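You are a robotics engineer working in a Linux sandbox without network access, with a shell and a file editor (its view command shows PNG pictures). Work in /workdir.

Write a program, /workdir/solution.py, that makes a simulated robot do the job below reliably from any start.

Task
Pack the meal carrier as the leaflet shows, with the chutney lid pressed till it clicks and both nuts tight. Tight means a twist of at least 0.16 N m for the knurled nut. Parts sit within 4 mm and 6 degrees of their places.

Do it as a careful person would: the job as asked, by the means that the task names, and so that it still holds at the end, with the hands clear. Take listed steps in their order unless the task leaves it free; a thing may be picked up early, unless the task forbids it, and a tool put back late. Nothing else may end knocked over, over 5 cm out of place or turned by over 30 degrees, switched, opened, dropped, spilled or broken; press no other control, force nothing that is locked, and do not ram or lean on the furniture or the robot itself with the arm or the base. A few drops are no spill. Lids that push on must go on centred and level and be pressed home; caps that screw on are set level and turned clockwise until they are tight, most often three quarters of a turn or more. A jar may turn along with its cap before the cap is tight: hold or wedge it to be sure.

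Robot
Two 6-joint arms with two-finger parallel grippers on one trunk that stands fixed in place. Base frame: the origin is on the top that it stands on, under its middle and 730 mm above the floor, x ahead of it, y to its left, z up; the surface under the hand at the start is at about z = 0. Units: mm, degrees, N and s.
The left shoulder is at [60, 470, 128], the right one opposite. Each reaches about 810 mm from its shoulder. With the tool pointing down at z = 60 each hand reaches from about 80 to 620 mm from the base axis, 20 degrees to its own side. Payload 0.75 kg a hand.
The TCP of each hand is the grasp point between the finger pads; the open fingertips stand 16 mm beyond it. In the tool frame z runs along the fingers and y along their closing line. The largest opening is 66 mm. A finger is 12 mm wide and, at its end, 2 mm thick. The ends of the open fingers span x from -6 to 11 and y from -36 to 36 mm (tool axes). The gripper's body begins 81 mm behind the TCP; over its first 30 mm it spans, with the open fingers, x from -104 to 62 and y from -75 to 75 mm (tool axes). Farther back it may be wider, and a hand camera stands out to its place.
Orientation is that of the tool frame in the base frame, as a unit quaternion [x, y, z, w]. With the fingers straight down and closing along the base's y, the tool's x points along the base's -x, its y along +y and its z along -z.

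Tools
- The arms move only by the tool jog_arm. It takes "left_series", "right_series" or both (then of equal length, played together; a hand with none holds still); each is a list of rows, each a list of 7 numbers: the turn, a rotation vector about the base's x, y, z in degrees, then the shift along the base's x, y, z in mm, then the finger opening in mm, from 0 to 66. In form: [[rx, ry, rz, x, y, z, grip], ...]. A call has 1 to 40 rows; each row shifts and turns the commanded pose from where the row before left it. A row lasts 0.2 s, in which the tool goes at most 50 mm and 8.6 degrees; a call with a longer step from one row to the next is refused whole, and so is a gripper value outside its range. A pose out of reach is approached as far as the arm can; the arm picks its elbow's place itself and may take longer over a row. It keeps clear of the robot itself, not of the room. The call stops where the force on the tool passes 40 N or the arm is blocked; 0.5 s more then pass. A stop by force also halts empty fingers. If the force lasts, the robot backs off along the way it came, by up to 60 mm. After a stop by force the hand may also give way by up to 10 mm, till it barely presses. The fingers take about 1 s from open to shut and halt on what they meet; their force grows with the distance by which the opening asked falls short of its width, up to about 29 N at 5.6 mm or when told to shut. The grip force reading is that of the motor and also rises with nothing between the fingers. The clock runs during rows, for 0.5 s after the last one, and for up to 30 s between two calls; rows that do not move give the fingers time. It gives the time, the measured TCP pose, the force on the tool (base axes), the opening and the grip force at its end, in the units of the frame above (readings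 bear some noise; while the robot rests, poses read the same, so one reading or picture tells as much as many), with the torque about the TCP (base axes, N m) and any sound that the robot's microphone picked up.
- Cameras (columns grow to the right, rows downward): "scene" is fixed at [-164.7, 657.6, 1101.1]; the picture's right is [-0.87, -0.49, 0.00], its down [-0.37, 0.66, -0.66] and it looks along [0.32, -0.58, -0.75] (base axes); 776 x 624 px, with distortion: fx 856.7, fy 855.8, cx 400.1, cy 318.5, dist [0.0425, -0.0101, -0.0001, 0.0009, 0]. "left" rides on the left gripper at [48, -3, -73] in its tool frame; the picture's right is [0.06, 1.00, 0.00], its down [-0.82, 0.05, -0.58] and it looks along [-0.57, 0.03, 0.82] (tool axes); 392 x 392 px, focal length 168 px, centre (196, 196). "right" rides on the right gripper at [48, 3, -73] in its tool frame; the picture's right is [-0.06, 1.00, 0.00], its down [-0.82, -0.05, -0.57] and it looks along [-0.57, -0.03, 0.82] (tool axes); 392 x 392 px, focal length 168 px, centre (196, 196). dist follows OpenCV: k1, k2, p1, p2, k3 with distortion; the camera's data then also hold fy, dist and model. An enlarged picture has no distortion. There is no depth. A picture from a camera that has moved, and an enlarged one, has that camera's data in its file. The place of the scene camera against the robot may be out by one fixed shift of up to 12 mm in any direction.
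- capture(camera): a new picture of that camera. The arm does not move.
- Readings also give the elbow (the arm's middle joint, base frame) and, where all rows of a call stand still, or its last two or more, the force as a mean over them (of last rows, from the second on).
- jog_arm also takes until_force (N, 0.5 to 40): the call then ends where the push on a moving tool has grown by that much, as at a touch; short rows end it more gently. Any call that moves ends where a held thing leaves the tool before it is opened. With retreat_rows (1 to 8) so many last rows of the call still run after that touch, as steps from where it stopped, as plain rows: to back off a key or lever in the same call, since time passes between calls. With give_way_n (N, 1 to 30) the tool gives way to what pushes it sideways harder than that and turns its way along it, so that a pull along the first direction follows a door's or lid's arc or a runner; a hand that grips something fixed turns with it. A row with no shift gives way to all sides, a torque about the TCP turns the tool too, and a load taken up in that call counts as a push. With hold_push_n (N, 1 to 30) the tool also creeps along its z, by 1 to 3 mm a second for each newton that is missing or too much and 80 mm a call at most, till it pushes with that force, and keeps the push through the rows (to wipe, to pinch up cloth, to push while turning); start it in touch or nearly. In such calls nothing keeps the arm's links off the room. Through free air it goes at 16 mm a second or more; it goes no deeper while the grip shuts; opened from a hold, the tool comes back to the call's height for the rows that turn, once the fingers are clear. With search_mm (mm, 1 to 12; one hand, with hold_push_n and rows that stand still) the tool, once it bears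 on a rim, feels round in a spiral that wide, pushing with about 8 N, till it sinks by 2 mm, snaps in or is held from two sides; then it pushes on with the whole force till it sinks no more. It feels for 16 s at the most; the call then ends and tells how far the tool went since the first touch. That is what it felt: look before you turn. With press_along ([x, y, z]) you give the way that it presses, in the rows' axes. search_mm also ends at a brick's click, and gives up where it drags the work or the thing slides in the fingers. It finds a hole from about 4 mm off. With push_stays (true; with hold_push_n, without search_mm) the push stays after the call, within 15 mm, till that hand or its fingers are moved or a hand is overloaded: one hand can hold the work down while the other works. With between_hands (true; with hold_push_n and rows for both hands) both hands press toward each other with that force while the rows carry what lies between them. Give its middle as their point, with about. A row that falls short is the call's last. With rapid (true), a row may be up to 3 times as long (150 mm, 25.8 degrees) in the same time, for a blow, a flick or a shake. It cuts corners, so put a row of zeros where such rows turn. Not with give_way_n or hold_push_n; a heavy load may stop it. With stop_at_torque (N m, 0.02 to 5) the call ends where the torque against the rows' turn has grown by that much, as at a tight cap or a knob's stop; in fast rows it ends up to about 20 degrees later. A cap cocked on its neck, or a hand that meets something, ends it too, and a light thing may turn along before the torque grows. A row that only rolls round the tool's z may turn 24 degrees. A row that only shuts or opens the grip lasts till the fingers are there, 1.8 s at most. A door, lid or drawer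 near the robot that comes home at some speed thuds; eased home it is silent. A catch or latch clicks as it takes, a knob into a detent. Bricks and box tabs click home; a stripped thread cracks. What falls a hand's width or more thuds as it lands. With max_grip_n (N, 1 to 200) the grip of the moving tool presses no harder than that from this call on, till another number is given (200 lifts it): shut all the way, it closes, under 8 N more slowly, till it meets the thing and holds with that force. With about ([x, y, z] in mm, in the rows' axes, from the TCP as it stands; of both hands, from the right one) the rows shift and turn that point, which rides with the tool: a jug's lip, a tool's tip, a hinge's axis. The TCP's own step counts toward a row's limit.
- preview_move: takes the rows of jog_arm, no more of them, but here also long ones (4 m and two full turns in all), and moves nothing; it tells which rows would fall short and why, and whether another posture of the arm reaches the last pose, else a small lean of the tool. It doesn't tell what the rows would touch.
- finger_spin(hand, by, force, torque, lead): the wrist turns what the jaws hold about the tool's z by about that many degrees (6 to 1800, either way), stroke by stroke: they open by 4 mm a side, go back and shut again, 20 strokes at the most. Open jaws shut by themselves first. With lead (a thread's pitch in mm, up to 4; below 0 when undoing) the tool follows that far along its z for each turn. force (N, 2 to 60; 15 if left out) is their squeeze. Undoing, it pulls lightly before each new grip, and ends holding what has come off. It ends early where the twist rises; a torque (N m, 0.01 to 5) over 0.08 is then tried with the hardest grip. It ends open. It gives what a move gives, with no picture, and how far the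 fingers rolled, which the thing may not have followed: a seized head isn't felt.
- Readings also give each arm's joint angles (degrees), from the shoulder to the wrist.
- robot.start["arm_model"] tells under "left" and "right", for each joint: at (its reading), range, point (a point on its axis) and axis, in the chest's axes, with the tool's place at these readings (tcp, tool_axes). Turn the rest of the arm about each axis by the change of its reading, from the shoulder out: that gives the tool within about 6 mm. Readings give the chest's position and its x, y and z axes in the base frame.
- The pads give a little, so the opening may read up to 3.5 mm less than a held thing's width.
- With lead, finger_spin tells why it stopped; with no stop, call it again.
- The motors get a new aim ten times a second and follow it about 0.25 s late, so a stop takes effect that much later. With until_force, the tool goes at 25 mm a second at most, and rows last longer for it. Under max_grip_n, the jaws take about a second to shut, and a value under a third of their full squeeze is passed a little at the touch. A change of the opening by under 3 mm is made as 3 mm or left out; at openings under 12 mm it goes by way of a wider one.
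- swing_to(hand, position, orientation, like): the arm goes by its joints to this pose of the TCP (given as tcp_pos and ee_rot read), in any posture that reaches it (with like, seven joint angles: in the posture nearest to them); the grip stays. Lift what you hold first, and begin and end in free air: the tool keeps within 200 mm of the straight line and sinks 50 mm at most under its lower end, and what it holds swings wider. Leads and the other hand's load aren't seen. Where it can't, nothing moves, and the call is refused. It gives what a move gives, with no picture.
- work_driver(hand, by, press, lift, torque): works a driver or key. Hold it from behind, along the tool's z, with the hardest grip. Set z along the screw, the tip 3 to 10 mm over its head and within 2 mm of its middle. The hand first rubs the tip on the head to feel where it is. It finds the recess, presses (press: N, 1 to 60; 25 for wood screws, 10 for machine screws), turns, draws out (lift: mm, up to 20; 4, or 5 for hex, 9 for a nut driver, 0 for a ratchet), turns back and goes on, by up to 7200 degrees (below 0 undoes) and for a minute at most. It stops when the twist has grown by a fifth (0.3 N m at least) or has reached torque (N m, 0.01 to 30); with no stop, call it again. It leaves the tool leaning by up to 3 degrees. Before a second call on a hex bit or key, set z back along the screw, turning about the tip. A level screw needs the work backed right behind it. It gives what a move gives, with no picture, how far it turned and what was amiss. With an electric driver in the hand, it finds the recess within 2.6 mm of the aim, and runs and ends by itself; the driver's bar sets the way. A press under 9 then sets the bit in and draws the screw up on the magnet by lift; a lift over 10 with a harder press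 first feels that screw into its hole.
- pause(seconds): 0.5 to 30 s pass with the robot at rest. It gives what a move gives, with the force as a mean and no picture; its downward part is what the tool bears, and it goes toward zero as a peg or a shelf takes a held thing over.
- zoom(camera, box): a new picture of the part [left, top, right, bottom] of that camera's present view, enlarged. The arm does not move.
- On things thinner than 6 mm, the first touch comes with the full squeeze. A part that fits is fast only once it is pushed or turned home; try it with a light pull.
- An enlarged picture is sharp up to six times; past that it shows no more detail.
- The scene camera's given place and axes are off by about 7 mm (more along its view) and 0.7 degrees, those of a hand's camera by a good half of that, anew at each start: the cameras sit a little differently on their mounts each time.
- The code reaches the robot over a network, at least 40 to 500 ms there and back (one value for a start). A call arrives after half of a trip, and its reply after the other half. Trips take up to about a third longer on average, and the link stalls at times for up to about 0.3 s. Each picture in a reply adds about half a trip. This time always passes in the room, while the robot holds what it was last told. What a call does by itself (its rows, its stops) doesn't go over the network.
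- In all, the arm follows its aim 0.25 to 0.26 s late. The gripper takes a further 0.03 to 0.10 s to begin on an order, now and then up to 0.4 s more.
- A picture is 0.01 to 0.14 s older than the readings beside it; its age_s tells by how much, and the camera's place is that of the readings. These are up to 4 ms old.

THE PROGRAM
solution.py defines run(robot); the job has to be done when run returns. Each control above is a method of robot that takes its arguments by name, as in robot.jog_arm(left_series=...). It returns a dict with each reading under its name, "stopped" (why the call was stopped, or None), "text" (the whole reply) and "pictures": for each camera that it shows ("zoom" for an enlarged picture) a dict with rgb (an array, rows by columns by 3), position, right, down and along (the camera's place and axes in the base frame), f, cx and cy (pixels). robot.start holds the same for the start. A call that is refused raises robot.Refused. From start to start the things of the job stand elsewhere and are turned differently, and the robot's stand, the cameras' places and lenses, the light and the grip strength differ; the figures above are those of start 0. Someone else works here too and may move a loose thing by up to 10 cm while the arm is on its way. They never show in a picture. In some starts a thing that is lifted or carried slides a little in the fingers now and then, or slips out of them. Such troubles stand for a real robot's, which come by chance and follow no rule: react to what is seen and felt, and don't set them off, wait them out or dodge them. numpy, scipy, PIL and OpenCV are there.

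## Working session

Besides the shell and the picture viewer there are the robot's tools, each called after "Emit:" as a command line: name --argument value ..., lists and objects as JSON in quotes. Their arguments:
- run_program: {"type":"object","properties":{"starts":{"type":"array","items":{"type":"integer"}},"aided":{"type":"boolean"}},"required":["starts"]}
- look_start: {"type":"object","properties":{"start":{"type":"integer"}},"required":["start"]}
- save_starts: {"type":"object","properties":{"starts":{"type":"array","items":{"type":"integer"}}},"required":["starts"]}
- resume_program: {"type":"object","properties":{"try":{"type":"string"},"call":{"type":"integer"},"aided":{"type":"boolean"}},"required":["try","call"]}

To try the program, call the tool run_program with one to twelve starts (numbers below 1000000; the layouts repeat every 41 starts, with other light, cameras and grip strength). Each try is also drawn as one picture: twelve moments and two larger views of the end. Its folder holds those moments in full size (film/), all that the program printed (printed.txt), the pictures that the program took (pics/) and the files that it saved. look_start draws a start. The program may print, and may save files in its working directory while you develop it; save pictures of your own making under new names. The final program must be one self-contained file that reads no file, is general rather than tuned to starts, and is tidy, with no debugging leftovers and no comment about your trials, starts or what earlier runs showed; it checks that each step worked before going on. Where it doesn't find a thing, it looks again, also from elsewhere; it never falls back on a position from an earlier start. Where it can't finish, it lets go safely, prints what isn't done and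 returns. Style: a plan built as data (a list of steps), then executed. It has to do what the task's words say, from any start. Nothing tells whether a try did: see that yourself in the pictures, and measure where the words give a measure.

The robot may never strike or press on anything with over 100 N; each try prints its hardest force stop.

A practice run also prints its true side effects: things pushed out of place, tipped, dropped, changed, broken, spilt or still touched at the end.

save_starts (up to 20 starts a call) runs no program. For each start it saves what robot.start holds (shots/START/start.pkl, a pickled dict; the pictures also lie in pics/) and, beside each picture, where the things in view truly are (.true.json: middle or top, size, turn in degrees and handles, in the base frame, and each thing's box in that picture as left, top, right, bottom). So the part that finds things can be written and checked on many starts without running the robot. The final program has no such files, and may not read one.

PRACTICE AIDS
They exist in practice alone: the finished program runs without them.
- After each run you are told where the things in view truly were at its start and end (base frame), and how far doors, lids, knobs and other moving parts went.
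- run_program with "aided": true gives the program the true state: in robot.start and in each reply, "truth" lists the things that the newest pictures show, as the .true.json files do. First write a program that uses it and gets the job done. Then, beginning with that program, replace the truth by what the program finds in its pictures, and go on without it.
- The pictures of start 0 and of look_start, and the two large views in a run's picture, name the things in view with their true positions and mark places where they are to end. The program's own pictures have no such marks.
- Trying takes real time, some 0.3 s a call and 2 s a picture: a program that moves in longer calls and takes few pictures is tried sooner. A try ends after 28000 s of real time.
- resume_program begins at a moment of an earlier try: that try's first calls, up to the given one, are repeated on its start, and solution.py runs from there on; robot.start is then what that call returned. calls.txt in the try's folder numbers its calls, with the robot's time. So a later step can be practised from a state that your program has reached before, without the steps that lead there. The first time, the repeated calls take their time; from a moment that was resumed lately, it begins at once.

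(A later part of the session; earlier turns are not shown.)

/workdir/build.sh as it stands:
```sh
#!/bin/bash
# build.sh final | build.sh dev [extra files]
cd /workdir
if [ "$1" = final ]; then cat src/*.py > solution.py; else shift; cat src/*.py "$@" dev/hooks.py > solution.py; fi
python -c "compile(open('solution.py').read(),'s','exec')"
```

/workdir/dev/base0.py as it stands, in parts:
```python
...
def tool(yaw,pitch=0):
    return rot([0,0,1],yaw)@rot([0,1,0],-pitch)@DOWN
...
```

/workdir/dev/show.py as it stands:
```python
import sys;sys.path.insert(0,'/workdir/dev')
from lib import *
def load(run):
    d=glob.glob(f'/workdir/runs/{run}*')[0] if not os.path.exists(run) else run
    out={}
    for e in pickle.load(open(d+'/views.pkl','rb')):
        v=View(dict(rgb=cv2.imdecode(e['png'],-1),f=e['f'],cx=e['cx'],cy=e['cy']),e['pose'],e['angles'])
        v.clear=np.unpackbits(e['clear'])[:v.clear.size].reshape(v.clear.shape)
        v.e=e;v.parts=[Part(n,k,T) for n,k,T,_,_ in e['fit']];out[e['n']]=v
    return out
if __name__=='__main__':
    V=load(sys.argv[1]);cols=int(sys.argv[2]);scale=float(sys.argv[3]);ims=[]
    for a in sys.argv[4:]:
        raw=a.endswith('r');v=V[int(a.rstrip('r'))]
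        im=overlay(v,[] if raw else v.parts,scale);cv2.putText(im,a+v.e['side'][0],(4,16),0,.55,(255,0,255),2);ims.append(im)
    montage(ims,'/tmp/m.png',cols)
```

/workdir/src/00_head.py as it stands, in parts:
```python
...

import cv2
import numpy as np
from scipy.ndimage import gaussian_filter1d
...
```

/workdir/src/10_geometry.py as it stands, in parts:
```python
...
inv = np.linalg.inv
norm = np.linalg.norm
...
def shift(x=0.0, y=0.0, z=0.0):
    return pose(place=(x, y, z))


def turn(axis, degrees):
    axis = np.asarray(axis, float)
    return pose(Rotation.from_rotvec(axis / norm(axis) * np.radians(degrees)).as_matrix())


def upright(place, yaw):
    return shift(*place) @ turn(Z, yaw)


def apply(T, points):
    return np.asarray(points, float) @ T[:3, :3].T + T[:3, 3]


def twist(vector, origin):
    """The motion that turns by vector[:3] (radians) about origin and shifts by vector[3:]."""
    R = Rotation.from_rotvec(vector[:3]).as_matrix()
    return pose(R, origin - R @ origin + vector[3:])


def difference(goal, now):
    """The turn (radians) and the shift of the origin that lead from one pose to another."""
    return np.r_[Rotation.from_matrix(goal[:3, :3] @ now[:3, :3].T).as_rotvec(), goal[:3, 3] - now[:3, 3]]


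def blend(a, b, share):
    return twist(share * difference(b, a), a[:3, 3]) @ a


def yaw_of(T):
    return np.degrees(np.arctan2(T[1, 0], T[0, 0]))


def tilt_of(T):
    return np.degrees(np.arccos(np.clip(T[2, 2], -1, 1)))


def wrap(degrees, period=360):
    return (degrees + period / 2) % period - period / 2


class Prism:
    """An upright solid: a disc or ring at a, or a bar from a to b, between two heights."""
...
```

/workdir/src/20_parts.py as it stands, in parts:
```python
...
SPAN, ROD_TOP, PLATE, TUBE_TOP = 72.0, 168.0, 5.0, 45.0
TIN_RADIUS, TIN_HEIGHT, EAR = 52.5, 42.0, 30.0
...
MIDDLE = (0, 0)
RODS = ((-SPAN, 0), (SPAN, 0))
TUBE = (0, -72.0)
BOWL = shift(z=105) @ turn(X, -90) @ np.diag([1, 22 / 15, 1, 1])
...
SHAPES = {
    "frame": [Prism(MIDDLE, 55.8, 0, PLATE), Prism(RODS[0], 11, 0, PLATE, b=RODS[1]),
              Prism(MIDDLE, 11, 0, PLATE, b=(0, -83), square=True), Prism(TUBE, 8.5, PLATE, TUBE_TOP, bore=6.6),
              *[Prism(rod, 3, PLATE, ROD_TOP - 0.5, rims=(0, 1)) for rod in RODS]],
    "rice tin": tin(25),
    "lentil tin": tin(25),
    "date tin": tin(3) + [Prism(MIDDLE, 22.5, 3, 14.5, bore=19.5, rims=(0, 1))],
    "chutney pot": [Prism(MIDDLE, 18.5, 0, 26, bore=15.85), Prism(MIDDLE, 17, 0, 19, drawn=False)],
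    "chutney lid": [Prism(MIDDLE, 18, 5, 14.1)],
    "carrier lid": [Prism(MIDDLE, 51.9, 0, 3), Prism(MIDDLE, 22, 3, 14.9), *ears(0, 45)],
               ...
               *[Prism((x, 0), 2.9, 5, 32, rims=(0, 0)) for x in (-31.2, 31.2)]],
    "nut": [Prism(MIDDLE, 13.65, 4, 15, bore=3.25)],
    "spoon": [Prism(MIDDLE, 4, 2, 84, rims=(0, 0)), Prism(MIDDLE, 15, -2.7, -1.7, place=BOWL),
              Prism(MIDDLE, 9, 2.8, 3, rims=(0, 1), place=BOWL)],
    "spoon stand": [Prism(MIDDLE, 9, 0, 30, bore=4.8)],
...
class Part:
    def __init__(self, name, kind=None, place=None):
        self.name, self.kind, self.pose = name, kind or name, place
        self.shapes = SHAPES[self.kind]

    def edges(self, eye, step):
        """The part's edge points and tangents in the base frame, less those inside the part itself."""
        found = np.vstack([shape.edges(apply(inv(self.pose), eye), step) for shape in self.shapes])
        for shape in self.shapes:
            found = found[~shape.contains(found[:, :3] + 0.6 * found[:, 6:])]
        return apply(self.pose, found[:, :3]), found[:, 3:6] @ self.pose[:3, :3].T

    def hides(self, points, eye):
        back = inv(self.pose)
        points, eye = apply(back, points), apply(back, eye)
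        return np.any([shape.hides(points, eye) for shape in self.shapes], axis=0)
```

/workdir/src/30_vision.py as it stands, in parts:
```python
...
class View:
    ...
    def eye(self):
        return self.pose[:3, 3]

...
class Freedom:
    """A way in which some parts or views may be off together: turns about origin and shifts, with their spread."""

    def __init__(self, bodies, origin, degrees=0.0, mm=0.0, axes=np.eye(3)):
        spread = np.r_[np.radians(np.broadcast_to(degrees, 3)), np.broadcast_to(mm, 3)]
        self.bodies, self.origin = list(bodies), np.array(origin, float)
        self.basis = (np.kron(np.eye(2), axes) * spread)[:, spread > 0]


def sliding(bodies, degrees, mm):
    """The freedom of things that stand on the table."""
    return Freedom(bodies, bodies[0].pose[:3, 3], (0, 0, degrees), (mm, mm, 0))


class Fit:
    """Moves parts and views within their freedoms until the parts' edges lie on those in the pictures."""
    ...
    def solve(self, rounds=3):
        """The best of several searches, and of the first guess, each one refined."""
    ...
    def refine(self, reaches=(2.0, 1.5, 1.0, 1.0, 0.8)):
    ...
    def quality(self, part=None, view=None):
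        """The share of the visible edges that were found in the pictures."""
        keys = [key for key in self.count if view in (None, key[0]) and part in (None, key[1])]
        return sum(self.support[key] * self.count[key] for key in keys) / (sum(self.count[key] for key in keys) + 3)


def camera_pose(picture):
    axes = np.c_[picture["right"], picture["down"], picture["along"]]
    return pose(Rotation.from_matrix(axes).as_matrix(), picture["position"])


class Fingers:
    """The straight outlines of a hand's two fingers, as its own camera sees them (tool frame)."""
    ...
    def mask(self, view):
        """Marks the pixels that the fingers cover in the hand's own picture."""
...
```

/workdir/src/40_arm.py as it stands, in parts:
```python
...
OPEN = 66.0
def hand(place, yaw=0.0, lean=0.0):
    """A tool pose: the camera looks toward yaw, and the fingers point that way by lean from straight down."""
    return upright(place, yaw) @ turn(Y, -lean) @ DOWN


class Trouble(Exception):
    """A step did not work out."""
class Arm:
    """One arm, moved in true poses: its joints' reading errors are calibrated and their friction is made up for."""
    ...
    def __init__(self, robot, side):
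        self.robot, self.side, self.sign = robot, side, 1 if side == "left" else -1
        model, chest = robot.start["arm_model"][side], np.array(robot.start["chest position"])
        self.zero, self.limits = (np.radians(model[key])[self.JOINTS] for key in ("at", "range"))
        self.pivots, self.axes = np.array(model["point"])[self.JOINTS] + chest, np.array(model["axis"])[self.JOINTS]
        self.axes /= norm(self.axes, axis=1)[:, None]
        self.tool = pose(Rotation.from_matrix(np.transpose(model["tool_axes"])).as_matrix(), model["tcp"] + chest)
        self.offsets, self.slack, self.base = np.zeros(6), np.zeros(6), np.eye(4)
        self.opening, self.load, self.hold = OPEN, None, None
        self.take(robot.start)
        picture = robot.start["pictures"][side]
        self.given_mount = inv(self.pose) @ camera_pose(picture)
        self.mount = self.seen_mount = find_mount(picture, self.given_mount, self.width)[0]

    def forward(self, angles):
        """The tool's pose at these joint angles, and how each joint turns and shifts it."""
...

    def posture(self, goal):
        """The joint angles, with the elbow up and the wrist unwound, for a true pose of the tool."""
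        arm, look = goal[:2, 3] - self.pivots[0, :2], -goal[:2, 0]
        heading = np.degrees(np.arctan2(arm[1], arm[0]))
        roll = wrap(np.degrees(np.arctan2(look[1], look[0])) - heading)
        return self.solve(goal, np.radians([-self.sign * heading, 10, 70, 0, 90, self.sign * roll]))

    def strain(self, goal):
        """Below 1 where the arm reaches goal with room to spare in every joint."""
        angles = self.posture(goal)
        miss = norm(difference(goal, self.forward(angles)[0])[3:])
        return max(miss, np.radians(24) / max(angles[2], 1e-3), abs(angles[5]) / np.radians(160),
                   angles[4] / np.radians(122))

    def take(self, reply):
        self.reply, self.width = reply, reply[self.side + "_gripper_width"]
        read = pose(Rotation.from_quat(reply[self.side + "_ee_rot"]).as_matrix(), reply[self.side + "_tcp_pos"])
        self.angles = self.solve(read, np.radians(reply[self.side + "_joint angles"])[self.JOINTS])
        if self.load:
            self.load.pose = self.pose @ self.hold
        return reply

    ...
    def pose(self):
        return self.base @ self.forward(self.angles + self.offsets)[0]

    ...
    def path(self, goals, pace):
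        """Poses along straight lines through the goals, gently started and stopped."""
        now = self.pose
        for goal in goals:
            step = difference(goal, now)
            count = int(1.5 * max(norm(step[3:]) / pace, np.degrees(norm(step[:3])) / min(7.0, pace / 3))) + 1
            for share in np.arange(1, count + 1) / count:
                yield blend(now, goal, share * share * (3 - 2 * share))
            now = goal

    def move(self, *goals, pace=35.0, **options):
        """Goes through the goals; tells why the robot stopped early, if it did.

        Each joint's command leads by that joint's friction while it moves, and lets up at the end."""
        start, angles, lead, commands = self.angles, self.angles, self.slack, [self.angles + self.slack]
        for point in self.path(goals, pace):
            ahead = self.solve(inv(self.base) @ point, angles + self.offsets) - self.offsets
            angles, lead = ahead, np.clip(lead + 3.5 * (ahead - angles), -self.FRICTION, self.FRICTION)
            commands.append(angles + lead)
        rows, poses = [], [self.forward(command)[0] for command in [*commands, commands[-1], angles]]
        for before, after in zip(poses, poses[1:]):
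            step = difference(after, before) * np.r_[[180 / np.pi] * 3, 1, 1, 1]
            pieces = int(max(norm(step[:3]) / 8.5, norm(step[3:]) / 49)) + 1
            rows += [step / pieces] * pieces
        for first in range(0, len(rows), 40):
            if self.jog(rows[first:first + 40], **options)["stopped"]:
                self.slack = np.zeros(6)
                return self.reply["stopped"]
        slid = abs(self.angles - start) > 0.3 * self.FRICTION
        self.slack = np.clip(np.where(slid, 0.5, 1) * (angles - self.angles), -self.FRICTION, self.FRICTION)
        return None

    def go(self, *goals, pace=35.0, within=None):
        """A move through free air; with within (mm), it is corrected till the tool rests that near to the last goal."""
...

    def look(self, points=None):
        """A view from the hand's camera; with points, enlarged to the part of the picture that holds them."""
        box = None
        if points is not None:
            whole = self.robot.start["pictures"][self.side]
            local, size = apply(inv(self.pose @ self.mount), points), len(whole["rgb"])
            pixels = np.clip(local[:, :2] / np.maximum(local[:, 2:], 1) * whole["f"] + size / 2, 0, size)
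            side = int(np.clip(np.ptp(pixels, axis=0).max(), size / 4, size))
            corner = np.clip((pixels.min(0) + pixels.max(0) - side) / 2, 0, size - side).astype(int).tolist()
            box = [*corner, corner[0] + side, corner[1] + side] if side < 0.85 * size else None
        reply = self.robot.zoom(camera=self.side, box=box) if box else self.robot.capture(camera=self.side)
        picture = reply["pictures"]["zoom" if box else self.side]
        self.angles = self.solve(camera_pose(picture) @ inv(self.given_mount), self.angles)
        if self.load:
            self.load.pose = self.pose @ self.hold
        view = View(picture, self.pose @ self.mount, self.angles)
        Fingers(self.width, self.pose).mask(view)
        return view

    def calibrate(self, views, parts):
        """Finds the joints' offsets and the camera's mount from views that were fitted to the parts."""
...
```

```bash
cd /workdir && python - <<'E'
s=open('src/20_parts.py').read()
s=s.replace('''Prism(MIDDLE, 15, -2.7, -1.7, place=BOWL),
              Prism(MIDDLE, 9, 2.8, 3, rims=(0, 1), place=BOWL)],''','''Prism(MIDDLE, 15, -2.7, -1.4, place=BOWL),
              Prism(MIDDLE, 8.4, 2.4, 2.6, rims=(0, 1), place=BOWL)],''')
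s=s.replace('''Prism(MIDDLE, 18.5, 0, 26, bore=15.85)''','''Prism(MIDDLE, 18.5, 2.3, 26, bore=15.85)''')
s=s.replace('''[Prism(MIDDLE, 18, 5, 14.1)],''','''[Prism(MIDDLE, 18, 5, 14.1), Prism(MIDDLE, 14, 0, 5, drawn=False)],''')
s=s.replace('''[Prism(MIDDLE, 13.65, 4, 15, bore=3.25)],''','''[Prism(MIDDLE, 13.65, 4, 15, bore=3.25), Prism(MIDDLE, 7.2, 0, 4, drawn=False)],''')
s=s.replace('''    def hides(self, points, eye):
        back''','''    def outline(self):
        """Points all over the part."""
        return self.edges(apply(self.pose, (300, 0, 300)), 6)[0]

    def hides(self, points, eye):
        back''')
open('src/20_parts.py','w').write(s)

v=open('src/30_vision.py').read()
v=v.replace('''        self.basis = (np.kron(np.eye(2), axes) * spread)[:, spread > 0]
''','''        self.basis = np.diag(spread)[:, spread > 0]

    def times(self, factor):
        wider = copy.copy(self)
        wider.basis = factor * self.basis
        return wider
''').replace("mm=0.0, axes=np.eye(3)):","mm=0.0):")
v=v.replace('''def camera_pose(picture):''','''def fitted(views, parts, freedoms, screens=()):
    """A solved fit; where it is poor, one with three times the freedom if that is clearly better."""
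    fit = Fit(views, parts, freedoms, screens).solve()
    if fit.quality() < 0.65:
        wide = Fit(views, parts, [freedom.times(3) for freedom in freedoms], screens).solve()
        if wide.quality() > fit.quality() + 0.08:
            return wide
        fit.place(fit.state)
    return fit


def camera_pose(picture):''')
open('src/30_vision.py','w').write(v)

h=open('src/00_head.py').read()
h=h.replace("import cv2\n","import copy\nfrom typing import NamedTuple\n\nimport cv2\n")
open('src/00_head.py','w').write(h)

a=open('src/40_arm.py').read()
a=a.replace('''        self.offsets, self.slack, self.base = np.zeros(6), np.zeros(6), np.eye(4)
        self.opening, self.load, self.hold = OPEN, None, None
''','''        self.offsets, self.slack, self.opening = np.zeros(6), np.zeros(6), OPEN
        self.carrier = None  # where the carrier stands, as this arm last saw it
        self.hold = None  # the pose of the held part in the tool's frame
''')
a=a.replace('''        self.given_mount = inv''','''        self.focal, self.pixels = picture["f"], len(picture["rgb"])
        self.given_mount = inv''')
a=a.replace('''    def posture(self, goal):
        """The joint angles, with the elbow up and the wrist unwound, for a true pose of the tool."""
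        arm, look = goal[:2, 3] - self.pivots[0, :2], -goal[:2, 0]
        heading = np.degrees(np.arctan2(arm[1], arm[0]))
        roll = wrap(np.degrees(np.arctan2(look[1], look[0])) - heading)
        return self.solve(goal, np.radians([-self.sign * heading, 10, 70, 0, 90, self.sign * roll]))

    def strain(self, goal):
        """Below 1 where the arm reaches goal with room to spare in every joint."""
        angles = self.posture(goal)
        miss = norm(difference(goal, self.forward(angles)[0])[3:])
        return max(miss, np.radians(24) / max(angles[2], 1e-3), abs(angles[5]) / np.radians(160),
                   angles[4] / np.radians(122))
''','''    def bearings(self, goal):
        """The direction from the shoulder to goal, and how far the hand is turned from it (degrees)."""
        arm = goal[:2, 3] - self.pivots[0, :2]
        heading = np.degrees(np.arctan2(arm[1], arm[0]))
        return heading, wrap(yaw_of(goal) + 180 - heading)

    def strain(self, goal):
        """Below 1 where the arm reaches goal, elbow up, with room to spare in every joint."""
        heading, roll = self.bearings(goal)
        angles = self.solve(goal, np.radians([-self.sign * heading, 10, 70, 0, 90, self.sign * roll]))
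        miss = norm(difference(goal, self.forward(angles)[0])[3:])
        shoulder, elbow, _, pitch, roll = np.degrees(angles[1:])
        return max(miss, 28 / max(elbow, 1), elbow / 168, shoulder / 64, -shoulder / 95, pitch / 118, abs(roll) / 160)

    def eased(self, goal):
        """The goal, with the tool leaning away from the shoulder as far as it takes to reach it."""
        axis = turn(Z, self.bearings(goal)[0])[:3, 1]
        options = [twist(np.r_[-np.radians(lean) * axis, 0, 0, 0], goal[:3, 3]) @ goal for lean in range(0, 61, 10)]
        return next((option for option in options if self.strain(option) < 0.95), None) \\
            if False else min(options, key=lambda option: max(self.strain(option), 0.95))
''')
a=a.replace('''        return next((option for option in options if self.strain(option) < 0.95), None) \\
            if False else min(''','''        return min(''')
a=a.replace('''        if self.load:
            self.load.pose = self.pose @ self.hold
''','')
a=a.replace("return self.base @ self.forward(","return self.forward(").replace("self.solve(inv(self.base) @ point,","self.solve(point,")
a=a.replace('''        """Poses along straight lines through the goals, gently started and stopped."""
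        now = self.pose
        for goal in goals:
            step = difference(goal, now)
            count = int(1.5 * max(norm(step[3:]) / pace, np.degrees(norm(step[:3])) / min(7.0, pace / 3))) + 1
            for share in np.arange(1, count + 1) / count:
                yield blend(now, goal, share * share * (3 - 2 * share))
            now = goal
''','''        """Poses along straight lines through the goals, gently started and stopped, the wrist within its range."""
        now = self.pose
        for goal in goals:
            swing = sum(self.bearings(goal)) - sum(self.bearings(now))
            unswung = goal @ turn(goal[2, :3], -swing)
            step = difference(unswung, now)
            degrees = np.degrees(norm(step[:3])) + abs(swing)
            count = int(1.5 * max(norm(step[3:]) / pace, degrees / min(7.0, pace / 3))) + 1
            for time in np.arange(1, count + 1) / count:
                share = time * time * (3 - 2 * time)
                point = blend(now, unswung, share)
                yield point @ turn(point[2, :3], share * swing)
            now = goal
''')
a=a.replace('''            whole = self.robot.start["pictures"][self.side]
            local, size = apply(inv(self.pose @ self.mount), points), len(whole["rgb"])
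            pixels = np.clip(local[:, :2] / np.maximum(local[:, 2:], 1) * whole["f"] + size / 2, 0, size)
            side = int(np.clip(np.ptp(pixels, axis=0).max(), size / 4, size))
''','''            local, size = apply(inv(self.pose @ self.mount), points), self.pixels
            pixels = np.clip(local[:, :2] / np.maximum(local[:, 2:], 1) * self.focal + size / 2, 0, size)
            margins = 2 * margin * self.focal / np.median(norm(local, axis=1))
            side = int(np.clip(np.ptp(pixels, axis=0).max() + margins, size / 4, size))
''').replace("def look(self, points=None):","def look(self, points=None, margin=20):").replace("holds them.\"\"\"","holds them.\"\"\"")
a=a.replace('''        self.zero, self.limits = (np.radians(model[key])[self.JOINTS] for key in ("at", "range"))
''','''        self.zero = np.radians(model["at"])[self.JOINTS]
''')
open('src/40_arm.py','w').write(a)
E
cat > src/50_plan.py <<'E'
# ---------------------------------------------------------------- the plan

class Handling(NamedTuple):
    """How a kind of part is held."""
    grips: list  # tool poses in the part's frame
    turns: tuple  # turns about its z that leave it looking the same
    gap: float  # the opening on the way in
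    width: float  # the opening that holds it
    force: float


class Step(NamedTuple):
    action: str
    side: str
    part: str = ""
    seat: tuple = (0, 0, 0)  # the part's place in the carrier's frame
    turns: tuple = (0, 180)  # the ways round it may go in
    entry: float = 0.0  # its height when it meets the rods, ring, pot or tube
    play: float = 1.0  # how well it has to be lined up by then


def pinch(point, yaw=0.0, lean=0.0):
    """The tool pose that has the ends of the finger pads at point."""
    return hand(point, yaw, lean) @ shift(x=-3, z=-12)


HALF, ROUND = (0, 180), tuple(range(0, 360, 30))
BY_THE_WALL = Handling([pinch((0, 50.7, 34), yaw) for yaw in HALF], HALF, 22, 3, 200)
HANDLING = {
    "frame": Handling([pinch((*TUBE, 26), yaw) for yaw in HALF], (0,), 45, 18, 200),
    "rice tin": BY_THE_WALL,
    "lentil tin": BY_THE_WALL,
    "date tin": BY_THE_WALL,
    "chutney pot": Handling([pinch((0, 0, 19.5), 0, 20)], ROUND, 56, 35.8, 15),
    "chutney lid": Handling([pinch((0, 0, 11.5), 0, 20)], ROUND, 56, 35, 15),
    "carrier lid": Handling([pinch((0, 0, 9.5))], HALF, 64, 42.5, 200),
    "handle": Handling([pinch((0, 0, 35))], HALF, 40, 11.5, 200),
    "nut": Handling([hand((0, 0, 22))], ROUND, 50, 27.2, 20),
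    "spoon": Handling([pinch((0, 0, 110), yaw) for yaw in HALF], (0,), 30, 5.3, 200),
}

PLAN = [
    Step("survey", "left"),
    Step("survey", "right"),
    Step("set out", "right", "frame"),
    Step("put on", "left", "rice tin", (0, 0, PLATE), entry=ROD_TOP - EAR),
    Step("put on", "right", "lentil tin", (0, 0, PLATE + TIN_HEIGHT), entry=ROD_TOP - EAR),
    Step("put on", "left", "date tin", (0, 0, PLATE + 2 * TIN_HEIGHT), entry=ROD_TOP - EAR),
    Step("put on", "left", "chutney pot", (0, 0, 92), (90,), entry=103.5),
    Step("put on", "left", "chutney lid", (0, 0, 113), (90,), entry=118),
    Step("press", "left", "chutney lid", (0, 0, 113)),
    Step("put on", "right", "carrier lid", (0, 0, 131), entry=ROD_TOP),
    Step("put on", "right", "handle", (0, 0, 147), entry=ROD_TOP),
    Step("screw on", "right", "first nut", (*RODS[0], 152), entry=ROD_TOP, play=0.7),
    Step("screw on", "right", "second nut", (*RODS[1], 152), entry=ROD_TOP, play=0.7),
    Step("put on", "left", "spoon", (*TUBE, PLATE), (0,), entry=TUBE_TOP, play=1.5),
]

ON_TRAYS = {
    "left": ["rice tin", "date tin", "chutney pot", "chutney lid", "spoon"],
    "right": ["lentil tin", "carrier lid", "handle", "first nut", "second nut", "frame"],
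}
SURVEY = {
    "left": [hand((300, 235, 270)), hand((210, 265, 200), -20, 25), hand((330, 175, 220), 80),
             hand((340, 275, 220), -95, 15)],
    "right": [hand((300, -305, 270)), hand((210, -335, 200), 20, 25), hand((330, -245, 220), -80),
              hand((340, -345, 220), 95, 15)],
}
CLEAR = 230.0  # from this height on, the fingers clear everything on the table


E
cat > src/60_job.py <<'E'
# ---------------------------------------------------------------- the job

def outline(parts):
    return np.vstack([part.outline() for part in parts])


def raised(T, height):
    """The pose lifted to at least this height."""
    return shift(z=max(0, height - T[2, 3])) @ T


def gripper_points(gap):
    """Points on the lower faces of the gripper, in the tool's frame."""
    fingers = [(x, side * (gap / 2 + y), z) for side in (1, -1)
               for z, front, back, thick in ((16, -2, 9, 2), (0, -7, 12, 8), (-15, -13, 15, 14), (-30, -18, 18, 20))
               for x in (front, back) for y in (0, thick)]
    rail = [(x, y, -62) for x in (-20, 20) for y in range(-75, 76, 15)]
    camera = [(x, y, -59) for x in (34, 62) for y in (-15, 15)]
    return np.array(fingers + rail + camera + [(x, y, -81) for x in range(-104, 63, 15) for y in (-35, 0, 35)])


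class Packer:
    def __init__(self, robot):
        self.robot = robot
        self.arms = {side: Arm(robot, side) for side in ("left", "right")}
        self.loose = {"left": {}, "right": {}}  # parts by name, in the base frame as each arm sees it
        self.packed = {}  # parts by name, in the carrier's frame
        self.held = None

    def other(self, arm):
        return self.arms["left" if arm.side == "right" else "right"]

    # -- seeing

    def survey(self, arm, step):
        """Finds the parts on the arm's side, and calibrates the arm on them."""
        views, parts = [], self.loose[arm.side]
        for post in SURVEY[arm.side]:
            arm.go(post)
            views.append(arm.look())
            if parts:
                fitted(views[-1:], [*parts.values()], [Freedom(views[-1:], arm.pose[:3, 3], 2.5, 5)])
            for name in ON_TRAYS[arm.side]:
                if name not in parts and name not in ("spoon", "frame"):
                    part = Part(name)
                    if detect(views[-1], part, [*parts.values()]):
                        parts[name] = part
            if parts:
                Fit(views, [*parts.values()], [*[Freedom([view], view.eye, 3, 6) for view in views],
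                                               *[sliding([part], 5, 3) for part in parts.values()]]).refine()
                arm.calibrate(views, [*parts.values()])
        for name in ON_TRAYS[arm.side]:
            if name not in parts:
                part = Part(name)
                if any(detect(view, part, [*parts.values()]) for view in views[::-1]):
                    parts[name] = part
                else:
                    raise Trouble(f"the {name} was not found")

    def neighbours(self, arm, part):
        """The other parts, in the base frame as this arm sees it."""
        return [each for each in self.loose[arm.side].values() if each is not part] + \
               [Part(each.name, arm.carrier @ each.pose) for each in self.packed.values() if each is not part]

    def locate(self, arm, part):
        """Corrects a loose part's pose from a close look; tells whether it is there."""
        before, group = part.pose, [part]
        if part.kind == "spoon":
            group.append(Part("spoon stand", part.pose))
        view = arm.look(part.outline())
        freedoms = [Freedom(group, part.pose[:3, 3], (0.3, 0.3, 4), (4, 4, 1.5))]
        if part.kind == "spoon":
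            freedoms.append(Freedom([part], apply(part.pose, 15 * Z), (1, 1, 0)))
        if fitted([view], group, freedoms, self.neighbours(arm, part)).quality() < 0.42:
            part.pose = before
            return False
        if tilt_of(part.pose) < 1 and part.kind != "spoon":
            part.pose = upright(part.pose[:3, 3], yaw_of(part.pose))
        return True

    def seek(self, arm, part):
        """Looks for a part that is no longer where it was, from there and from elsewhere."""
        for post in [arm.eased(raised(arm.pose, CLEAR)), *SURVEY[arm.side]]:
            self.travel(arm, post)
            if detect(arm.look(), part, self.neighbours(arm, part)):
                return
        raise Trouble(f"the {part.name} was not found")

    def watch(self, arm, part):
        """Measures with both hands' cameras where the carrier stands, and where the part is on it."""
        stack = [each for each in self.packed.values() if each is not part]
        views, freedoms = {}, []
        for each in (self.other(arm), arm):
            each.carrier = upright(each.carrier[:3, 3], yaw_of(each.carrier))
            if self.held:
                part.pose = inv(arm.carrier) @ arm.pose @ arm.hold
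            view = views[each] = each.look(apply(each.carrier, outline([*stack, part])), 12)
            view.pose = inv(each.carrier) @ view.pose
        Fingers(arm.width, inv(arm.carrier) @ arm.pose).mask(views[self.other(arm)])
        for each, view in reversed(views.items()):
            bodies = [view, part] if each is arm and self.held else [view]
            freedoms.append(Freedom(bodies, 100 * Z, (0.3, 0.3, 1), (3, 3, 2)))
            fitted([view], stack, freedoms[-1:], [part])
        freedoms.append(Freedom([part], (inv(arm.carrier) @ arm.pose @ shift(z=12))[:3, 3] if self.held else
                                part.pose[:3, 3], 2, 2))
        fitted([*views.values()], [part], freedoms[-1:], stack)
        fit = Fit([*views.values()], [*stack, part], freedoms).refine()
        for each, view in views.items():
            each.carrier = each.pose @ each.mount @ inv(view.pose)
        if self.held:
            arm.hold = inv(arm.pose) @ arm.carrier @ part.pose
        return fit

    # -- moving about

    def post(self, arm):
        """Where an idle hand watches the carrier from."""
        x, y = (225, -40) if arm.carrier is None else arm.carrier[:2, 3]
        return arm.eased(hand((x, y + 160 * arm.sign, 270), -90 * arm.sign, 40))

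    def travel(self, arm, goal):
        """Takes the empty hand to goal, over the top of everything."""
        if norm(difference(goal, arm.pose)[3:5]) < 25:
            return arm.go(goal)
        arm.go(*[arm.eased(raised(end, CLEAR)) for end in (arm.pose, goal) if end[2, 3] < CLEAR - 10], goal)

    def withdraw(self, arm):
        """Draws the open hand straight up off the carrier and takes it to its post."""
        arm.go(shift(z=25) @ arm.pose, pace=10)
        arm.opening = OPEN
        self.travel(arm, self.post(arm))

    def choose_grip(self, arm, part, seats):
        """The grip with the most room, for the joints and round the gripper, both here and at one of the seats."""
        way = HANDLING[part.kind]
        obstacles = outline([*self.neighbours(arm, part), Part("nut", shift(z=-100))])

        def crowding(goal):
            gaps = apply(goal, gripper_points(way.gap))[:, None] - obstacles
            gaps[..., 2] = np.maximum(gaps[..., 2], 0)
            return max(0, 1 - norm(gaps, axis=2).min() / 15)

        def effort(*goals):
            strain = max(arm.strain(goal) for goal in goals)
            return strain + 10 * max(0, strain - 1)

        def cost(grip, degrees):
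            goal = part.pose @ turn(Z, degrees) @ grip
            return effort(goal, shift(z=60) @ goal) + crowding(goal) + at_seat[id(grip)]

        at_seat = {id(grip): min(effort(seat @ grip) for seat in seats) for grip in way.grips}
        grip, degrees = min(((grip, degrees) for grip in way.grips for degrees in way.turns), key=lambda c: cost(*c))
        part.pose = part.pose @ turn(Z, degrees)
        return grip

    # -- handling

    def holds(self, arm, part):
        return abs(arm.width - HANDLING[part.kind].width) < (1.6 if "tin" in part.kind else 2.5)

    def approach(self, arm, part, seats):
        """Brings the open fingers round the part, looking on the way; tells whether it stayed in its place."""
        grip = self.choose_grip(arm, part, seats)
        arm.opening = OPEN
        self.travel(arm, arm.eased(raised(shift(z=60) @ part.pose @ grip, 200 if part.kind == "frame" else 150)))
        if not self.locate(arm, part):
            return False
        arm.opening = HANDLING[part.kind].gap
        for rise, leeway in ((35, 8), (0, 4)):
            goal = shift(z=rise) @ part.pose @ grip
            arm.go(goal, pace=20 if rise else 10, within=2 if rise else 1)
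            if not self.locate(arm, part) or norm(difference(shift(z=rise) @ part.pose @ grip, goal)[3:]) > leeway:
                arm.go(shift(z=45 - rise) @ arm.pose, pace=10)
                return False
        if norm(difference(part.pose @ grip, arm.pose)[3:]) > 1.5:
            arm.go(part.pose @ grip, pace=10, within=1)
        return True

    def fetch(self, arm, part, seats):
        """Picks the part up, holding it so that it can go to one of the seats (base frame)."""
        way = HANDLING[part.kind]
        for _ in range(5):
            if self.approach(arm, part, seats):
                hold = inv(arm.pose) @ part.pose
                arm.grip(0, way.force)
                if self.holds(arm, part):
                    self.held, arm.hold = part, hold
                    return
                arm.grip(way.gap)
                arm.go(shift(z=45) @ arm.pose, pace=10)
            self.seek(arm, part)
        raise Trouble(f"the {part.name} could not be picked up")

    def release(self, arm, part):
        self.held, arm.hold = None, None
        arm.grip(HANDLING[part.kind].width + 9)

    def set_out(self, arm, step):
        """Stands the frame between the trays, where both hands reach all of it."""
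        frame = self.loose[arm.side][step.part]
        self.travel(self.other(arm), self.post(self.other(arm)))
        low = 105 + max(part.pose[1, 3] for part in self.loose["right"].values() if part is not frame)
        high = min(part.pose[1, 3] for part in self.loose["left"].values()) - 138
        place = upright((225, np.clip(-40, low, high) if low < high else (low + high) / 2, 0), 180)
        self.fetch(arm, frame, [place])
        ends = [shift(z=25) @ end for end in (frame.pose, place)]
        arm.go(*[blend(*ends, share) @ inv(arm.hold) for share in (0, 0.5, 1)], pace=20)
        arm.go(shift(z=8) @ place @ inv(arm.hold), pace=10, within=2)
        arm.move(shift(z=-3) @ place @ inv(arm.hold), pace=5)
        frame.pose = arm.pose @ arm.hold
        frame.pose = upright((*frame.pose[:2, 3], 0), yaw_of(frame.pose))
        self.release(arm, frame)
        arm.go(shift(z=70) @ arm.pose, pace=15)
        self.withdraw(arm)
        for each in self.arms.values():
            seen = Part("frame", frame.pose)
            fit = fitted([each.look(seen.outline(), 30)], [seen], [Freedom([seen], frame.pose[:3, 3], (0, 0, 2), (7, 7, 2))])
            each.carrier = seen.pose
        del self.loose[arm.side][frame.name]
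        frame.pose, self.packed[frame.name] = np.eye(4), frame

    def line_up(self, arm, step):
        """Fetches the part and brings it just over its entry; gives the tool's goal for any height of the part."""
        seats = [upright(step.seat, degrees) for degrees in step.turns]
        over = max(step.entry + 15, ROD_TOP + 12 if step.part != "spoon" else 0)
        high = [arm.carrier @ raised(seat, over) for seat in seats]
        part = self.held or self.loose[arm.side][step.part]
        if not self.held:
            self.fetch(arm, part, high)
        seat = min(seats, key=lambda seat: arm.strain(arm.carrier @ raised(seat, over) @ inv(arm.hold)))

        def goal(height):
            return arm.carrier @ shift(z=height - seat[2, 3]) @ seat @ inv(arm.hold)

        arm.go(shift(z=30) @ arm.pose, pace=10)
        arm.go(raised(arm.pose, goal(over)[2, 3]), goal(over), pace=25)
        self.watch(arm, part)
        arm.go(goal(step.entry + 14), pace=15)
        for _ in range(4):
            arm.go(goal(step.entry + 6), pace=8, within=0.7 * step.play)
            self.watch(arm, part)
            if self.offset(part, seat) < step.play:
                return part, seat, goal
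        raise Trouble(f"the {part.name} could not be lined up")

    def offset(self, part, seat):
        """How far the part's holes, or its foot, lie to the side of their places."""
        guides = [(*rod, EAR * ("tin" in part.kind)) for rod in RODS] if part.kind in THREADED else [(0, 0, 0)]
        return norm((apply(part.pose, guides) - apply(seat, guides))[:, :2], axis=1).max()

    def put_on(self, arm, step):
        part, seat, goal = self.line_up(arm, step)
        floor = seat[2, 3]
        inside = max(step.entry - 12, floor + 4)
        for height in (step.entry + 1, inside):
            arm.move(goal(height), pace=5)
        self.watch(arm, part)
        if inside > floor + 10:
            for height in np.linspace(inside, floor + 6, int((inside - floor) / 25) + 2)[1:]:
                arm.move(goal(height), pace=8)
            self.watch(arm, part)
            arm.go(goal(floor + 4), pace=5, within=1)
        arm.move(goal(floor - 3), pace=4)
        self.watch(arm, part)
        self.release(arm, part)
        part.pose = shift(z=floor - part.pose[2, 3]) @ part.pose
        self.withdraw(arm)
        self.watch(arm, part)
        del self.loose[arm.side][part.name]
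        self.packed[part.name] = part

    def press(self, arm, step):
        raise Trouble("todo")

    def screw_on(self, arm, step):
        raise Trouble("todo")


THREADED = ("rice tin", "lentil tin", "date tin", "carrier lid", "handle")


def run(robot):
    packer = Packer(robot)
    for step in PLAN:
        getattr(packer, step.action.replace(" ", "_"))(packer.arms[step.side], step)
E
python - <<'E'
s=open('/workdir/src/20_parts.py').read()
s=s.replace('''    def __init__(self, name, kind=None, place=None):
        self.name, self.kind, self.pose = name, kind or name, place
''','''    def __init__(self, name, place=None):
        self.name, self.kind, self.pose = name, "nut" if name.endswith("nut") else name, place
''')
open('/workdir/src/20_parts.py','w').write(s)
for f in('dev/lib.py','dev/show.py'):
    s=open('/workdir/'+f).read()
    s=s.replace("Part(n,k,T)","Part(n if n in SHAPES or n.endswith(' nut') else k,T)")
    open('/workdir/'+f,'w').write(s)
E
cat > dev/hooks.py <<'E'

# ======== development hooks (not part of the final program)
import pickle, time, traceback, base64
np.set_printoptions(precision=1,suppress=True,linewidth=220)
_LOG=open('log.txt','w');_REC=[];_SPY=[None]
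KIND={'meal carrier frame':'frame','rice meal tin':'rice tin','lentil meal tin':'lentil tin','date meal tin':'date tin','meal carrier lid':'carrier lid','carrying handle':'handle','chutney pot':'chutney pot','chutney lid':'chutney lid','knurled nut':'nut','carrier spoon':'spoon'}
def log(*a): print(*a,file=_LOG,flush=True)
def d6(d): return 'rot %s mm %s'%(np.degrees(d[:3]).round(1),d[3:].round(1))
def p6(T): return '%s tilt %s yaw %.1f'%(T[:3,3].round(1),np.degrees(T[:2,2]).round(1),yaw_of(T))
class Spy:
    def __init__(s,r,n=0): s._r=r;s.start=r.start;s.Refused=r.Refused;s.n=n;s.pics=0;s.truth=r.start.get('truth')
    def __getattr__(s,name):
        f=getattr(s._r,name)
        def call(**k):
            try: r=f(**k)
            except s.Refused as e: log(' REFUSED',name,e);raise
            s.n+=1
            if r.get('truth') is not None and r.get('pictures'): s.truth=r['truth']
            extra=[l for l in r['text'].split('\n') if l and not l.startswith(('left_','right_','chest','clock','left joints allow','right joints allow'))]
            if name in('zoom','capture'):
                s.pics+=1;log(' #%d %s'%(s.n,name),*k.values())
            else:
                h='left' if 'left_series' in k or k.get('hand')=='left' else 'right'
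                o={a:b for a,b in k.items() if 'series' not in a}
                if h+'_tcp_pos' in r: log(' #%d t=%.0f %s %s'%(s.n,r['clock'],name[:3],h[0]),len(k.get(h+'_series',[])),o or '',r[h+'_tcp_pos'],'F',r[h+'_force'],'w',r[h+'_gripper_width'],r[h+'_grasp_force'],'STOP '+r['stopped'] if r['stopped'] else '',extra or '',r[h+'_ft_torque'] if o else '')
            return r
        return call
def _wrap(cls,name):
    def deco(fn):
        old=getattr(cls,name);setattr(cls,name,lambda self,*a,**k: fn(old,self,*a,**k))
    return deco
@_wrap(Arm,'look')
def _(old,self,*a,**k):
    v=old(self,*a,**k);v.n=self.robot.n;v.side=self.side;v.truth=self.robot.truth;v.tool=self.pose;v.width=self.width;v.first=v.pose
    _REC.append(v);return v
_FITS=[]
@_wrap(Fit,'refine')
def _(old,self,*a,**k):
    old(self,*a,**k);return self
@_wrap(Fit,'place')
def _(old,self,*a,**k):
    old(self,*a,**k)
    for v in self.views: v.fit=[(p.name,p.kind,p.pose,0,0) for p in self.screens if isinstance(p,Part)];v.fitpose=v.pose
_fitted=fitted
def fitted(*a,**k):
    f=_fitted(*a,**k);_FITS.append(f);return f
def _q(f): return ' '.join('%s:%s=%.2f/%d'%(k[0].side[0],k[1].name.replace(' ','')[:9],q,f.count[k]) for k,q in f.support.items())
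@_wrap(Packer,'locate')
def _(old,self,arm,part,*a):
    b=part.pose;r=old(self,arm,part,*a);log('locate',part.name,r,_q(_FITS[-1]),d6(difference(part.pose,b)),'at',p6(part.pose));return r
@_wrap(Packer,'watch')
def _(old,self,arm,part,*a,**k):
    c={s:x.carrier for s,x in self.arms.items()};h=arm.hold;f=old(self,arm,part,*a,**k)
    log('watch',part.name,p6(part.pose),'|',_q(f) if f is not None else '')
    log('     ',*['%s %s'%(s[0],d6(difference(x.carrier@shift(z=100),c[s]@shift(z=100)))) for s,x in self.arms.items()],'slip '+d6(difference(arm.pose@arm.hold,arm.pose@h)) if h is not None and arm.hold is not None else '')
    T={t.kind:t for t in true_parts(self.robot.truth)}
    if 'frame' in T:
        for t in true_parts(self.robot.truth):
            if t.kind==part.kind and norm(t.pose[:2,3]-T['frame'].pose[:2,3])<120: log('      truth',(inv(T['frame'].pose)@t.pose)[:3,3].round(1),'tilt',t.tilt,'yaw',wrap(yaw_of(t.pose)-yaw_of(T['frame'].pose)))
    return f
def dump():
    out=[dict(n=v.n,side=v.side,png=cv2.imencode('.png',v.rgb)[1],f=v.focal,cx=v.centre[0],cy=v.centre[1],pose=getattr(v,'fitpose',v.pose),last=v.pose,first=v.first,angles=v.angles,truth=v.truth,tool=v.tool,width=v.width,clear=np.packbits(v.clear),fit=getattr(v,'fit',[])) for v in _REC]
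    pickle.dump(out,open('views.pkl','wb'))
def true_parts(truth):
    out=[]
    for t in truth or []:
        if t['name'] not in KIND: continue
        T=upright([*t['centre'][:2],t['foot_top_z'][0]],t['yaw'])
        if 'frame' in t['name']: T=T@shift(y=13.6)
        out.append(Part(KIND[t['name']],T));out[-1].tilt=t.get('tilt')
    return out
_STATES={}
def _save(pk,i):
    P=lambda d:{n:dict(p.__dict__,shapes=None) for n,p in d.items()}
    st=dict(i=i,n=pk.robot.n,arms={s:{k:v for k,v in a.__dict__.items() if k not in('robot','reply')} for s,a in pk.arms.items()},loose={s:P(d) for s,d in pk.loose.items()},packed=P(pk.packed),held=pk.held and pk.held.name,
        rest={k:v for k,v in pk.__dict__.items() if k not in('robot','arms','loose','packed','held')})
    _STATES[i]=st;pickle.dump(_STATES,open('states.pkl','wb'))
def _restore(st,robot):
    def P(d):
        out={}
        for n,e in d.items(): out[n]=Part(n);out[n].__dict__.update({k:v for k,v in e.items() if k!='shapes'})
        return out
    pk=Packer.__new__(Packer);pk.robot=robot;pk.arms={};pk.__dict__.update(st['rest'])
    for s,d in st['arms'].items(): a=pk.arms[s]=Arm.__new__(Arm);a.__dict__.update(d);a.robot=robot
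    pk.loose={s:P(d) for s,d in st['loose'].items()};pk.packed=P(st['packed']);pk.held=None
    for d in pk.loose.values(): pk.held=d.get(st['held'],pk.held)
    return pk
_PLAN=list(PLAN)
for _name in {s.action.replace(' ','_') for s in PLAN}:
    @_wrap(Packer,_name)
    def _(old,self,arm,step,*a,**k):
        i=_PLAN.index(step)
        if i not in _STATES: _save(self,i)
        log('=== STEP',i,step.action,step.part,'from call',self.robot.n,'cpu %.0f'%time.process_time())
        try: return old(self,arm,step,*a,**k)
        except Exception as e: log('TROUBLE',repr(e));raise
_run=run
def run(robot):
    global Packer
    st=pickle.loads(base64.b64decode(RESUME)) if 'RESUME' in globals() else None
    spy=_SPY[0]=Spy(robot,st['n'] if st else 0);t=time.process_time()
    if st:
        pk=_restore(st,spy);Packer.__new__=lambda cls,*a:pk;Packer.__init__=lambda *a:None;PLAN[:]=_PLAN[st['i']:]
    if 'UNTIL' in globals(): PLAN[:]=[s for s in PLAN if _PLAN.index(s)<=UNTIL]
    try: _run(spy)
    except Exception: log(traceback.format_exc());print(traceback.format_exc()[-500:])
    finally: dump();print('calls',spy.n,'pics',spy.pics,'cpu %.0f'%(time.process_time()-t))
E
cat > dev/aid.py <<'E'

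def detect(view,part,others):
    c=[t for t in true_parts(view.truth) if t.kind==part.kind and not any(o.kind==t.kind and norm(o.pose[:2,3]-t.pose[:2,3])<25 for o in others)]
    if not c: return False
    part.pose=(c[0] if part.pose is None else min(c,key=lambda t:norm(t.pose[:3,3]-part.pose[:3,3]))).pose
    if part.kind!='spoon':
        q=fitted([view],[part],[sliding([part],4,9)],others).quality()
    else:
        d=[o for o in others if o.kind=='date tin'];t=[o for o in true_parts(view.truth) if o.kind=='date tin'];q=1
        if d and t: part.pose=shift(*(d[0].pose[:2,3]-t[0].pose[:2,3]))@part.pose
    log('detect',part.name,round(q,2),p6(part.pose));return q>0.3
E
cat > dev/resume.py <<'E'
# resume.py RUN STEP [UNTIL] -> /tmp/resume.py
import sys,glob,pickle,base64
d=glob.glob(f'/workdir/runs/{sys.argv[1]}*')[0];st=pickle.load(open(d+'/states.pkl','rb'))[int(sys.argv[2])]
open('/tmp/resume.py','w').write('\nRESUME=%r\n'%base64.b64encode(pickle.dumps(st)).decode()+('UNTIL=%s\n'%sys.argv[3] if len(sys.argv)>3 else ''));print(d,'call',st['n'])
E
./build.sh dev dev/aid.py && python - <<'E'
import sys;sys.path.insert(0,'/workdir/dev')
from lib import *
import time
class R: start=pickle.load(open('/workdir/shots/0/start.pkl','rb'))
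pk=Packer(R)
for a in pk.arms.values():
    print([round(a.strain(p),2) for p in SURVEY[a.side]],a.strain(pk.post(a)))
    P=list(a.path([hand((300,a.sign*250,200),y,10) for y in(170*a.sign-a.sign*60,-a.sign*170)],35));print([round(a.bearings(p)[1]) for p in P][::4])
    for p in true_parts(json.load(open('/workdir/shots/0/pics/000_scene.true.json'))['things']) if (json:=__import__('json')) else 0:
        if any(n.endswith(p.kind) for n in ON_TRAYS[a.side]): pk.loose[a.side][p.kind]=p
    a.carrier=upright((225,-40,0),180)
for s in PLAN[3:]:
    a=pk.arms[s.side];p=pk.loose[s.side]['nut' if s.part.endswith('nut') else s.part];t=time.time()
    over=max(s.entry+15,180 if s.part!='spoon' else 0);seats=[a.carrier@raised(upright(s.seat,d),over) for d in s.turns]
    g=pk.choose_grip(a,p,seats);print(s.part,(p.pose@g)[:3,3],wrap(yaw_of(p.pose@g)+180),round(a.strain(p.pose@g),2),round(a.strain(raised(p.pose@g,(seats[0]@g)[2,3])),2),[round(a.strain(x@g),2) for x in seats],round(time.time()-t,2))
E
```

```text
[np.float64(0.83), np.float64(0.76), np.float64(0.8), np.float64(0.68)] 0.6399623746515799
[56, 65, 83, 106, 127, 144, 152, 151, 142, 128, 110, 88, 63, 36, 9, -18, -45, -69, -90, -107, -120, -127]
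[np.float64(0.82), np.float64(0.81), np.float64(0.75), np.float64(0.71)] 0.6947346235882735
[-20, -32, -56, -86, -116, -140, -152, -151, -142, -129, -110, -88, -63, -37, -9, 18, 44, 69, 90, 107, 120, 127]
rice tin [290.7 232.   50. ] -90.0 0.71 0.75 [np.float64(50.3), np.float64(0.87)] 0.05
lentil tin [ 288.7 -354.    50. ] 90.0 0.81 0.76 [np.float64(0.79), np.float64(0.9)] 0.03
date tin [440.7 233.   50. ] -90.0 0.55 0.81 [np.float64(50.3), np.float64(0.87)] 0.05
chutney pot [311.64 101.11  35.8 ] -120.0 0.6 0.7 [np.float64(0.63)] 0.05
chutney lid [212.11 100.64  27.8 ] -150.0 0.66 0.73 [np.float64(0.62)] 0.05
chutney lid [212.11 100.64  27.8 ] -150.0 0.66 0.73 [np.float64(22.49), np.float64(0.82)] 0.08
carrier lid [ 372.  -353.    25.5] 90.0 0.72 0.72 [np.float64(0.79), np.float64(0.79)] 0.02
handle [ 466. -338.   51.] 90.0 0.58 0.8 [np.float64(0.83), np.float64(0.84)] 0.02
first nut [ 341. -222.   26.] 30.0 0.66 0.73 [np.float64(0.83), np.float64(0.83)] 0.07
second nut [ 341. -222.   26.] 30.0 0.66 0.73 [np.float64(0.77), np.float64(0.77)] 0.07
spoon [416.  93. 126.] -90.0 0.74 0.83 [np.float64(0.76)] 0.02
```

Emit:
run_program --starts '[0,1]' --aided true

```text
start 0: the program ran to its end; ended at 74 s after 29 calls; force stops 0; side effects: none; picture: runs/012_start0/film.png
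truly, at the start (base frame, mm): meal carrier frame middle [342.0, -67.0, 84.0], turned -83.0 degrees; rice meal tin middle [240.0, 235.0, 25.0], turned -90.0 degrees; lentil meal tin middle [238.0, -357.0, 25.0], turned -90.0 degrees; date meal tin middle [390.0, 236.0, 25.0], turned -90.0 degrees; chutney pot middle [311.0, 100.0, 17.0], turned -90.0 degrees; meal carrier lid middle [372.0, -356.0, 12.0], turned -90.0 degrees; carrying handle middle [466.0, -341.0, 28.0], turned -90.0 degrees; carrier spoon middle [416.0, 96.0, 67.0], turned -90.0 degrees; chutney lid middle [211.0, 100.0, 12.0], turned -90.0 degrees; knurled nut middle [241.0, -222.0, 12.0], turned -90.0 degrees; knurled nut middle [341.0, -222.0, 12.0], turned -90.0 degrees; meal tin tray middle [315.0, 200.0, 17.0], turned -90.0 degrees; carrier parts tray middle [332.0, -322.0, 6.0], turned -90.0 degrees; meal carrier leaflet middle [632.0, -39.0, 133.0], turned -90.0 degrees
truly, at the end (base frame, mm): meal carrier frame middle [322.0, -61.0, 84.0], turned -100.0 degrees; rice meal tin middle [240.0, 235.0, 25.0], turned -90.0 degrees; lentil meal tin middle [238.0, -357.0, 25.0], turned -90.0 degrees; date meal tin middle [390.0, 236.0, 25.0], turned -90.0 degrees; chutney pot middle [311.0, 100.0, 17.0], turned -90.0 degrees; meal carrier lid middle [372.0, -356.0, 12.0], turned -90.0 degrees; carrying handle middle [466.0, -341.0, 28.0], turned -90.0 degrees; carrier spoon middle [416.0, 96.0, 67.0], turned -90.0 degrees; chutney lid middle [211.0, 100.0, 12.0], turned -90.0 degrees; knurled nut middle [241.0, -222.0, 12.0], turned -90.0 degrees; meal tin tray middle [315.0, 200.0, 17.0], turned -90.0 degrees; carrier parts tray middle [332.0, -322.0, 6.0], turned -90.0 degrees; meal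 carrier leaflet middle [632.0, -39.0, 133.0], turned -90.0 degrees
    ~~~^^^^^^^^^^^^^^^^^^^^^^
  File "solution.py", line 943, in set_out
    arm.go(*[blend(*ends, share) @ inv(arm.hold) for share in (0, 0.5, 1)], pace=20)
    ~~~~~~^^^^^^^^^^^^^^^^^^^^^^^^^^^^^^^^^^^^^^^^^^^^^^^^^^^^^^^^^^^^^^^^^^^^^^^^^^
  File "solution.py", line 622, in go
    raise Trouble(f"the {self.side} arm was stopped ({stopped})")
<run_path>.Trouble: the right arm was stopped (stopped in row 10 (right hand): the held thing left the tool; the commanded pose is now the measured one)

calls 29 pics 11 cpu 8

start 1: the program ran to its end; ended at 389 s after 239 calls; force stops 0; side effects: none; picture: runs/012_start1/film.png
truly, at the start (base frame, mm): meal carrier frame middle [352.0, -36.0, 84.0], turned -86.0 degrees; rice meal tin middle [235.0, 251.0, 25.0], turned -90.0 degrees; lentil meal tin middle [237.0, -367.0, 25.0], turned -95.0 degrees; date meal tin middle [385.0, 250.0, 25.0], turned -90.0 degrees; chutney pot middle [304.0, 115.0, 17.0], turned -90.0 degrees; meal carrier lid middle [370.0, -380.0, 12.0], turned -95.0 degrees; carrying handle middle [465.0, -373.0, 28.0], turned -95.0 degrees; carrier spoon middle [409.0, 110.0, 67.0], turned -90.0 degrees; chutney lid middle [204.0, 116.0, 12.0], turned -90.0 degrees; knurled nut middle [253.0, -233.0, 12.0], turned -95.0 degrees; knurled nut middle [353.0, -242.0, 12.0], turned -95.0 degrees; meal tin tray middle [310.0, 215.0, 17.0], turned -90.0 degrees; carrier parts tray middle [333.0, -341.0, 6.0], turned -95.0 degrees; meal carrier leaflet middle [626.0, -80.0, 133.0], turned -89.0 degrees
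truly, at the end (base frame, mm): meal carrier frame middle [221.0, -29.0, 84.0], turned -180.0 degrees; rice meal tin middle [222.0, -42.0, 26.0], turned 0.0 degrees; lentil meal tin middle [221.0, -43.0, 68.0], turned -180.0 degrees; date meal tin middle [221.0, -43.0, 110.0], turned 0.0 degrees; chutney pot middle [221.0, -45.0, 106.0], turned -56.0 degrees; meal carrier lid middle [370.0, -380.0, 12.0], turned -95.0 degrees; carrying handle middle [465.0, -373.0, 28.0], turned -95.0 degrees; carrier spoon middle [409.0, 110.0, 67.0], turned -90.0 degrees; chutney lid middle [221.0, -45.0, 123.0], turned -29.0 degrees; knurled nut middle [253.0, -233.0, 12.0], turned -95.0 degrees; knurled nut middle [353.0, -242.0, 12.0], turned -95.0 degrees; meal tin tray middle [310.0, 215.0, 17.0], turned -90.0 degrees; carrier parts tray middle [333.0, -341.0, 6.0], turned -95.0 degrees
~~~~~~~~~~~~~~~~~~~~~~~~~~~~~~~~~~~~~~~~~~^^^^^^^^^^^^^^^^^^^^^^^^^^^^^^
  File "solution.py", line 1062, in <lambda>
    old=getattr(cls,name);setattr(cls,name,lambda self,*a,**k: fn(old,self,*a,**k))
                                                               ~~^^^^^^^^^^^^^^^^^
  File "solution.py", line 1127, in _
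    try: return old(self,arm,step,*a,**k)
                ~~~^^^^^^^^^^^^^^^^^^^^^^
  File "solution.py", line 1009, in press
    raise Trouble("todo")
<run_path>.Trouble: todo

calls 239 pics 86 cpu 61
```

```bash
cd /workdir; ls runs | tail -3
```

```text
011_start8
012_start0
012_start1
```

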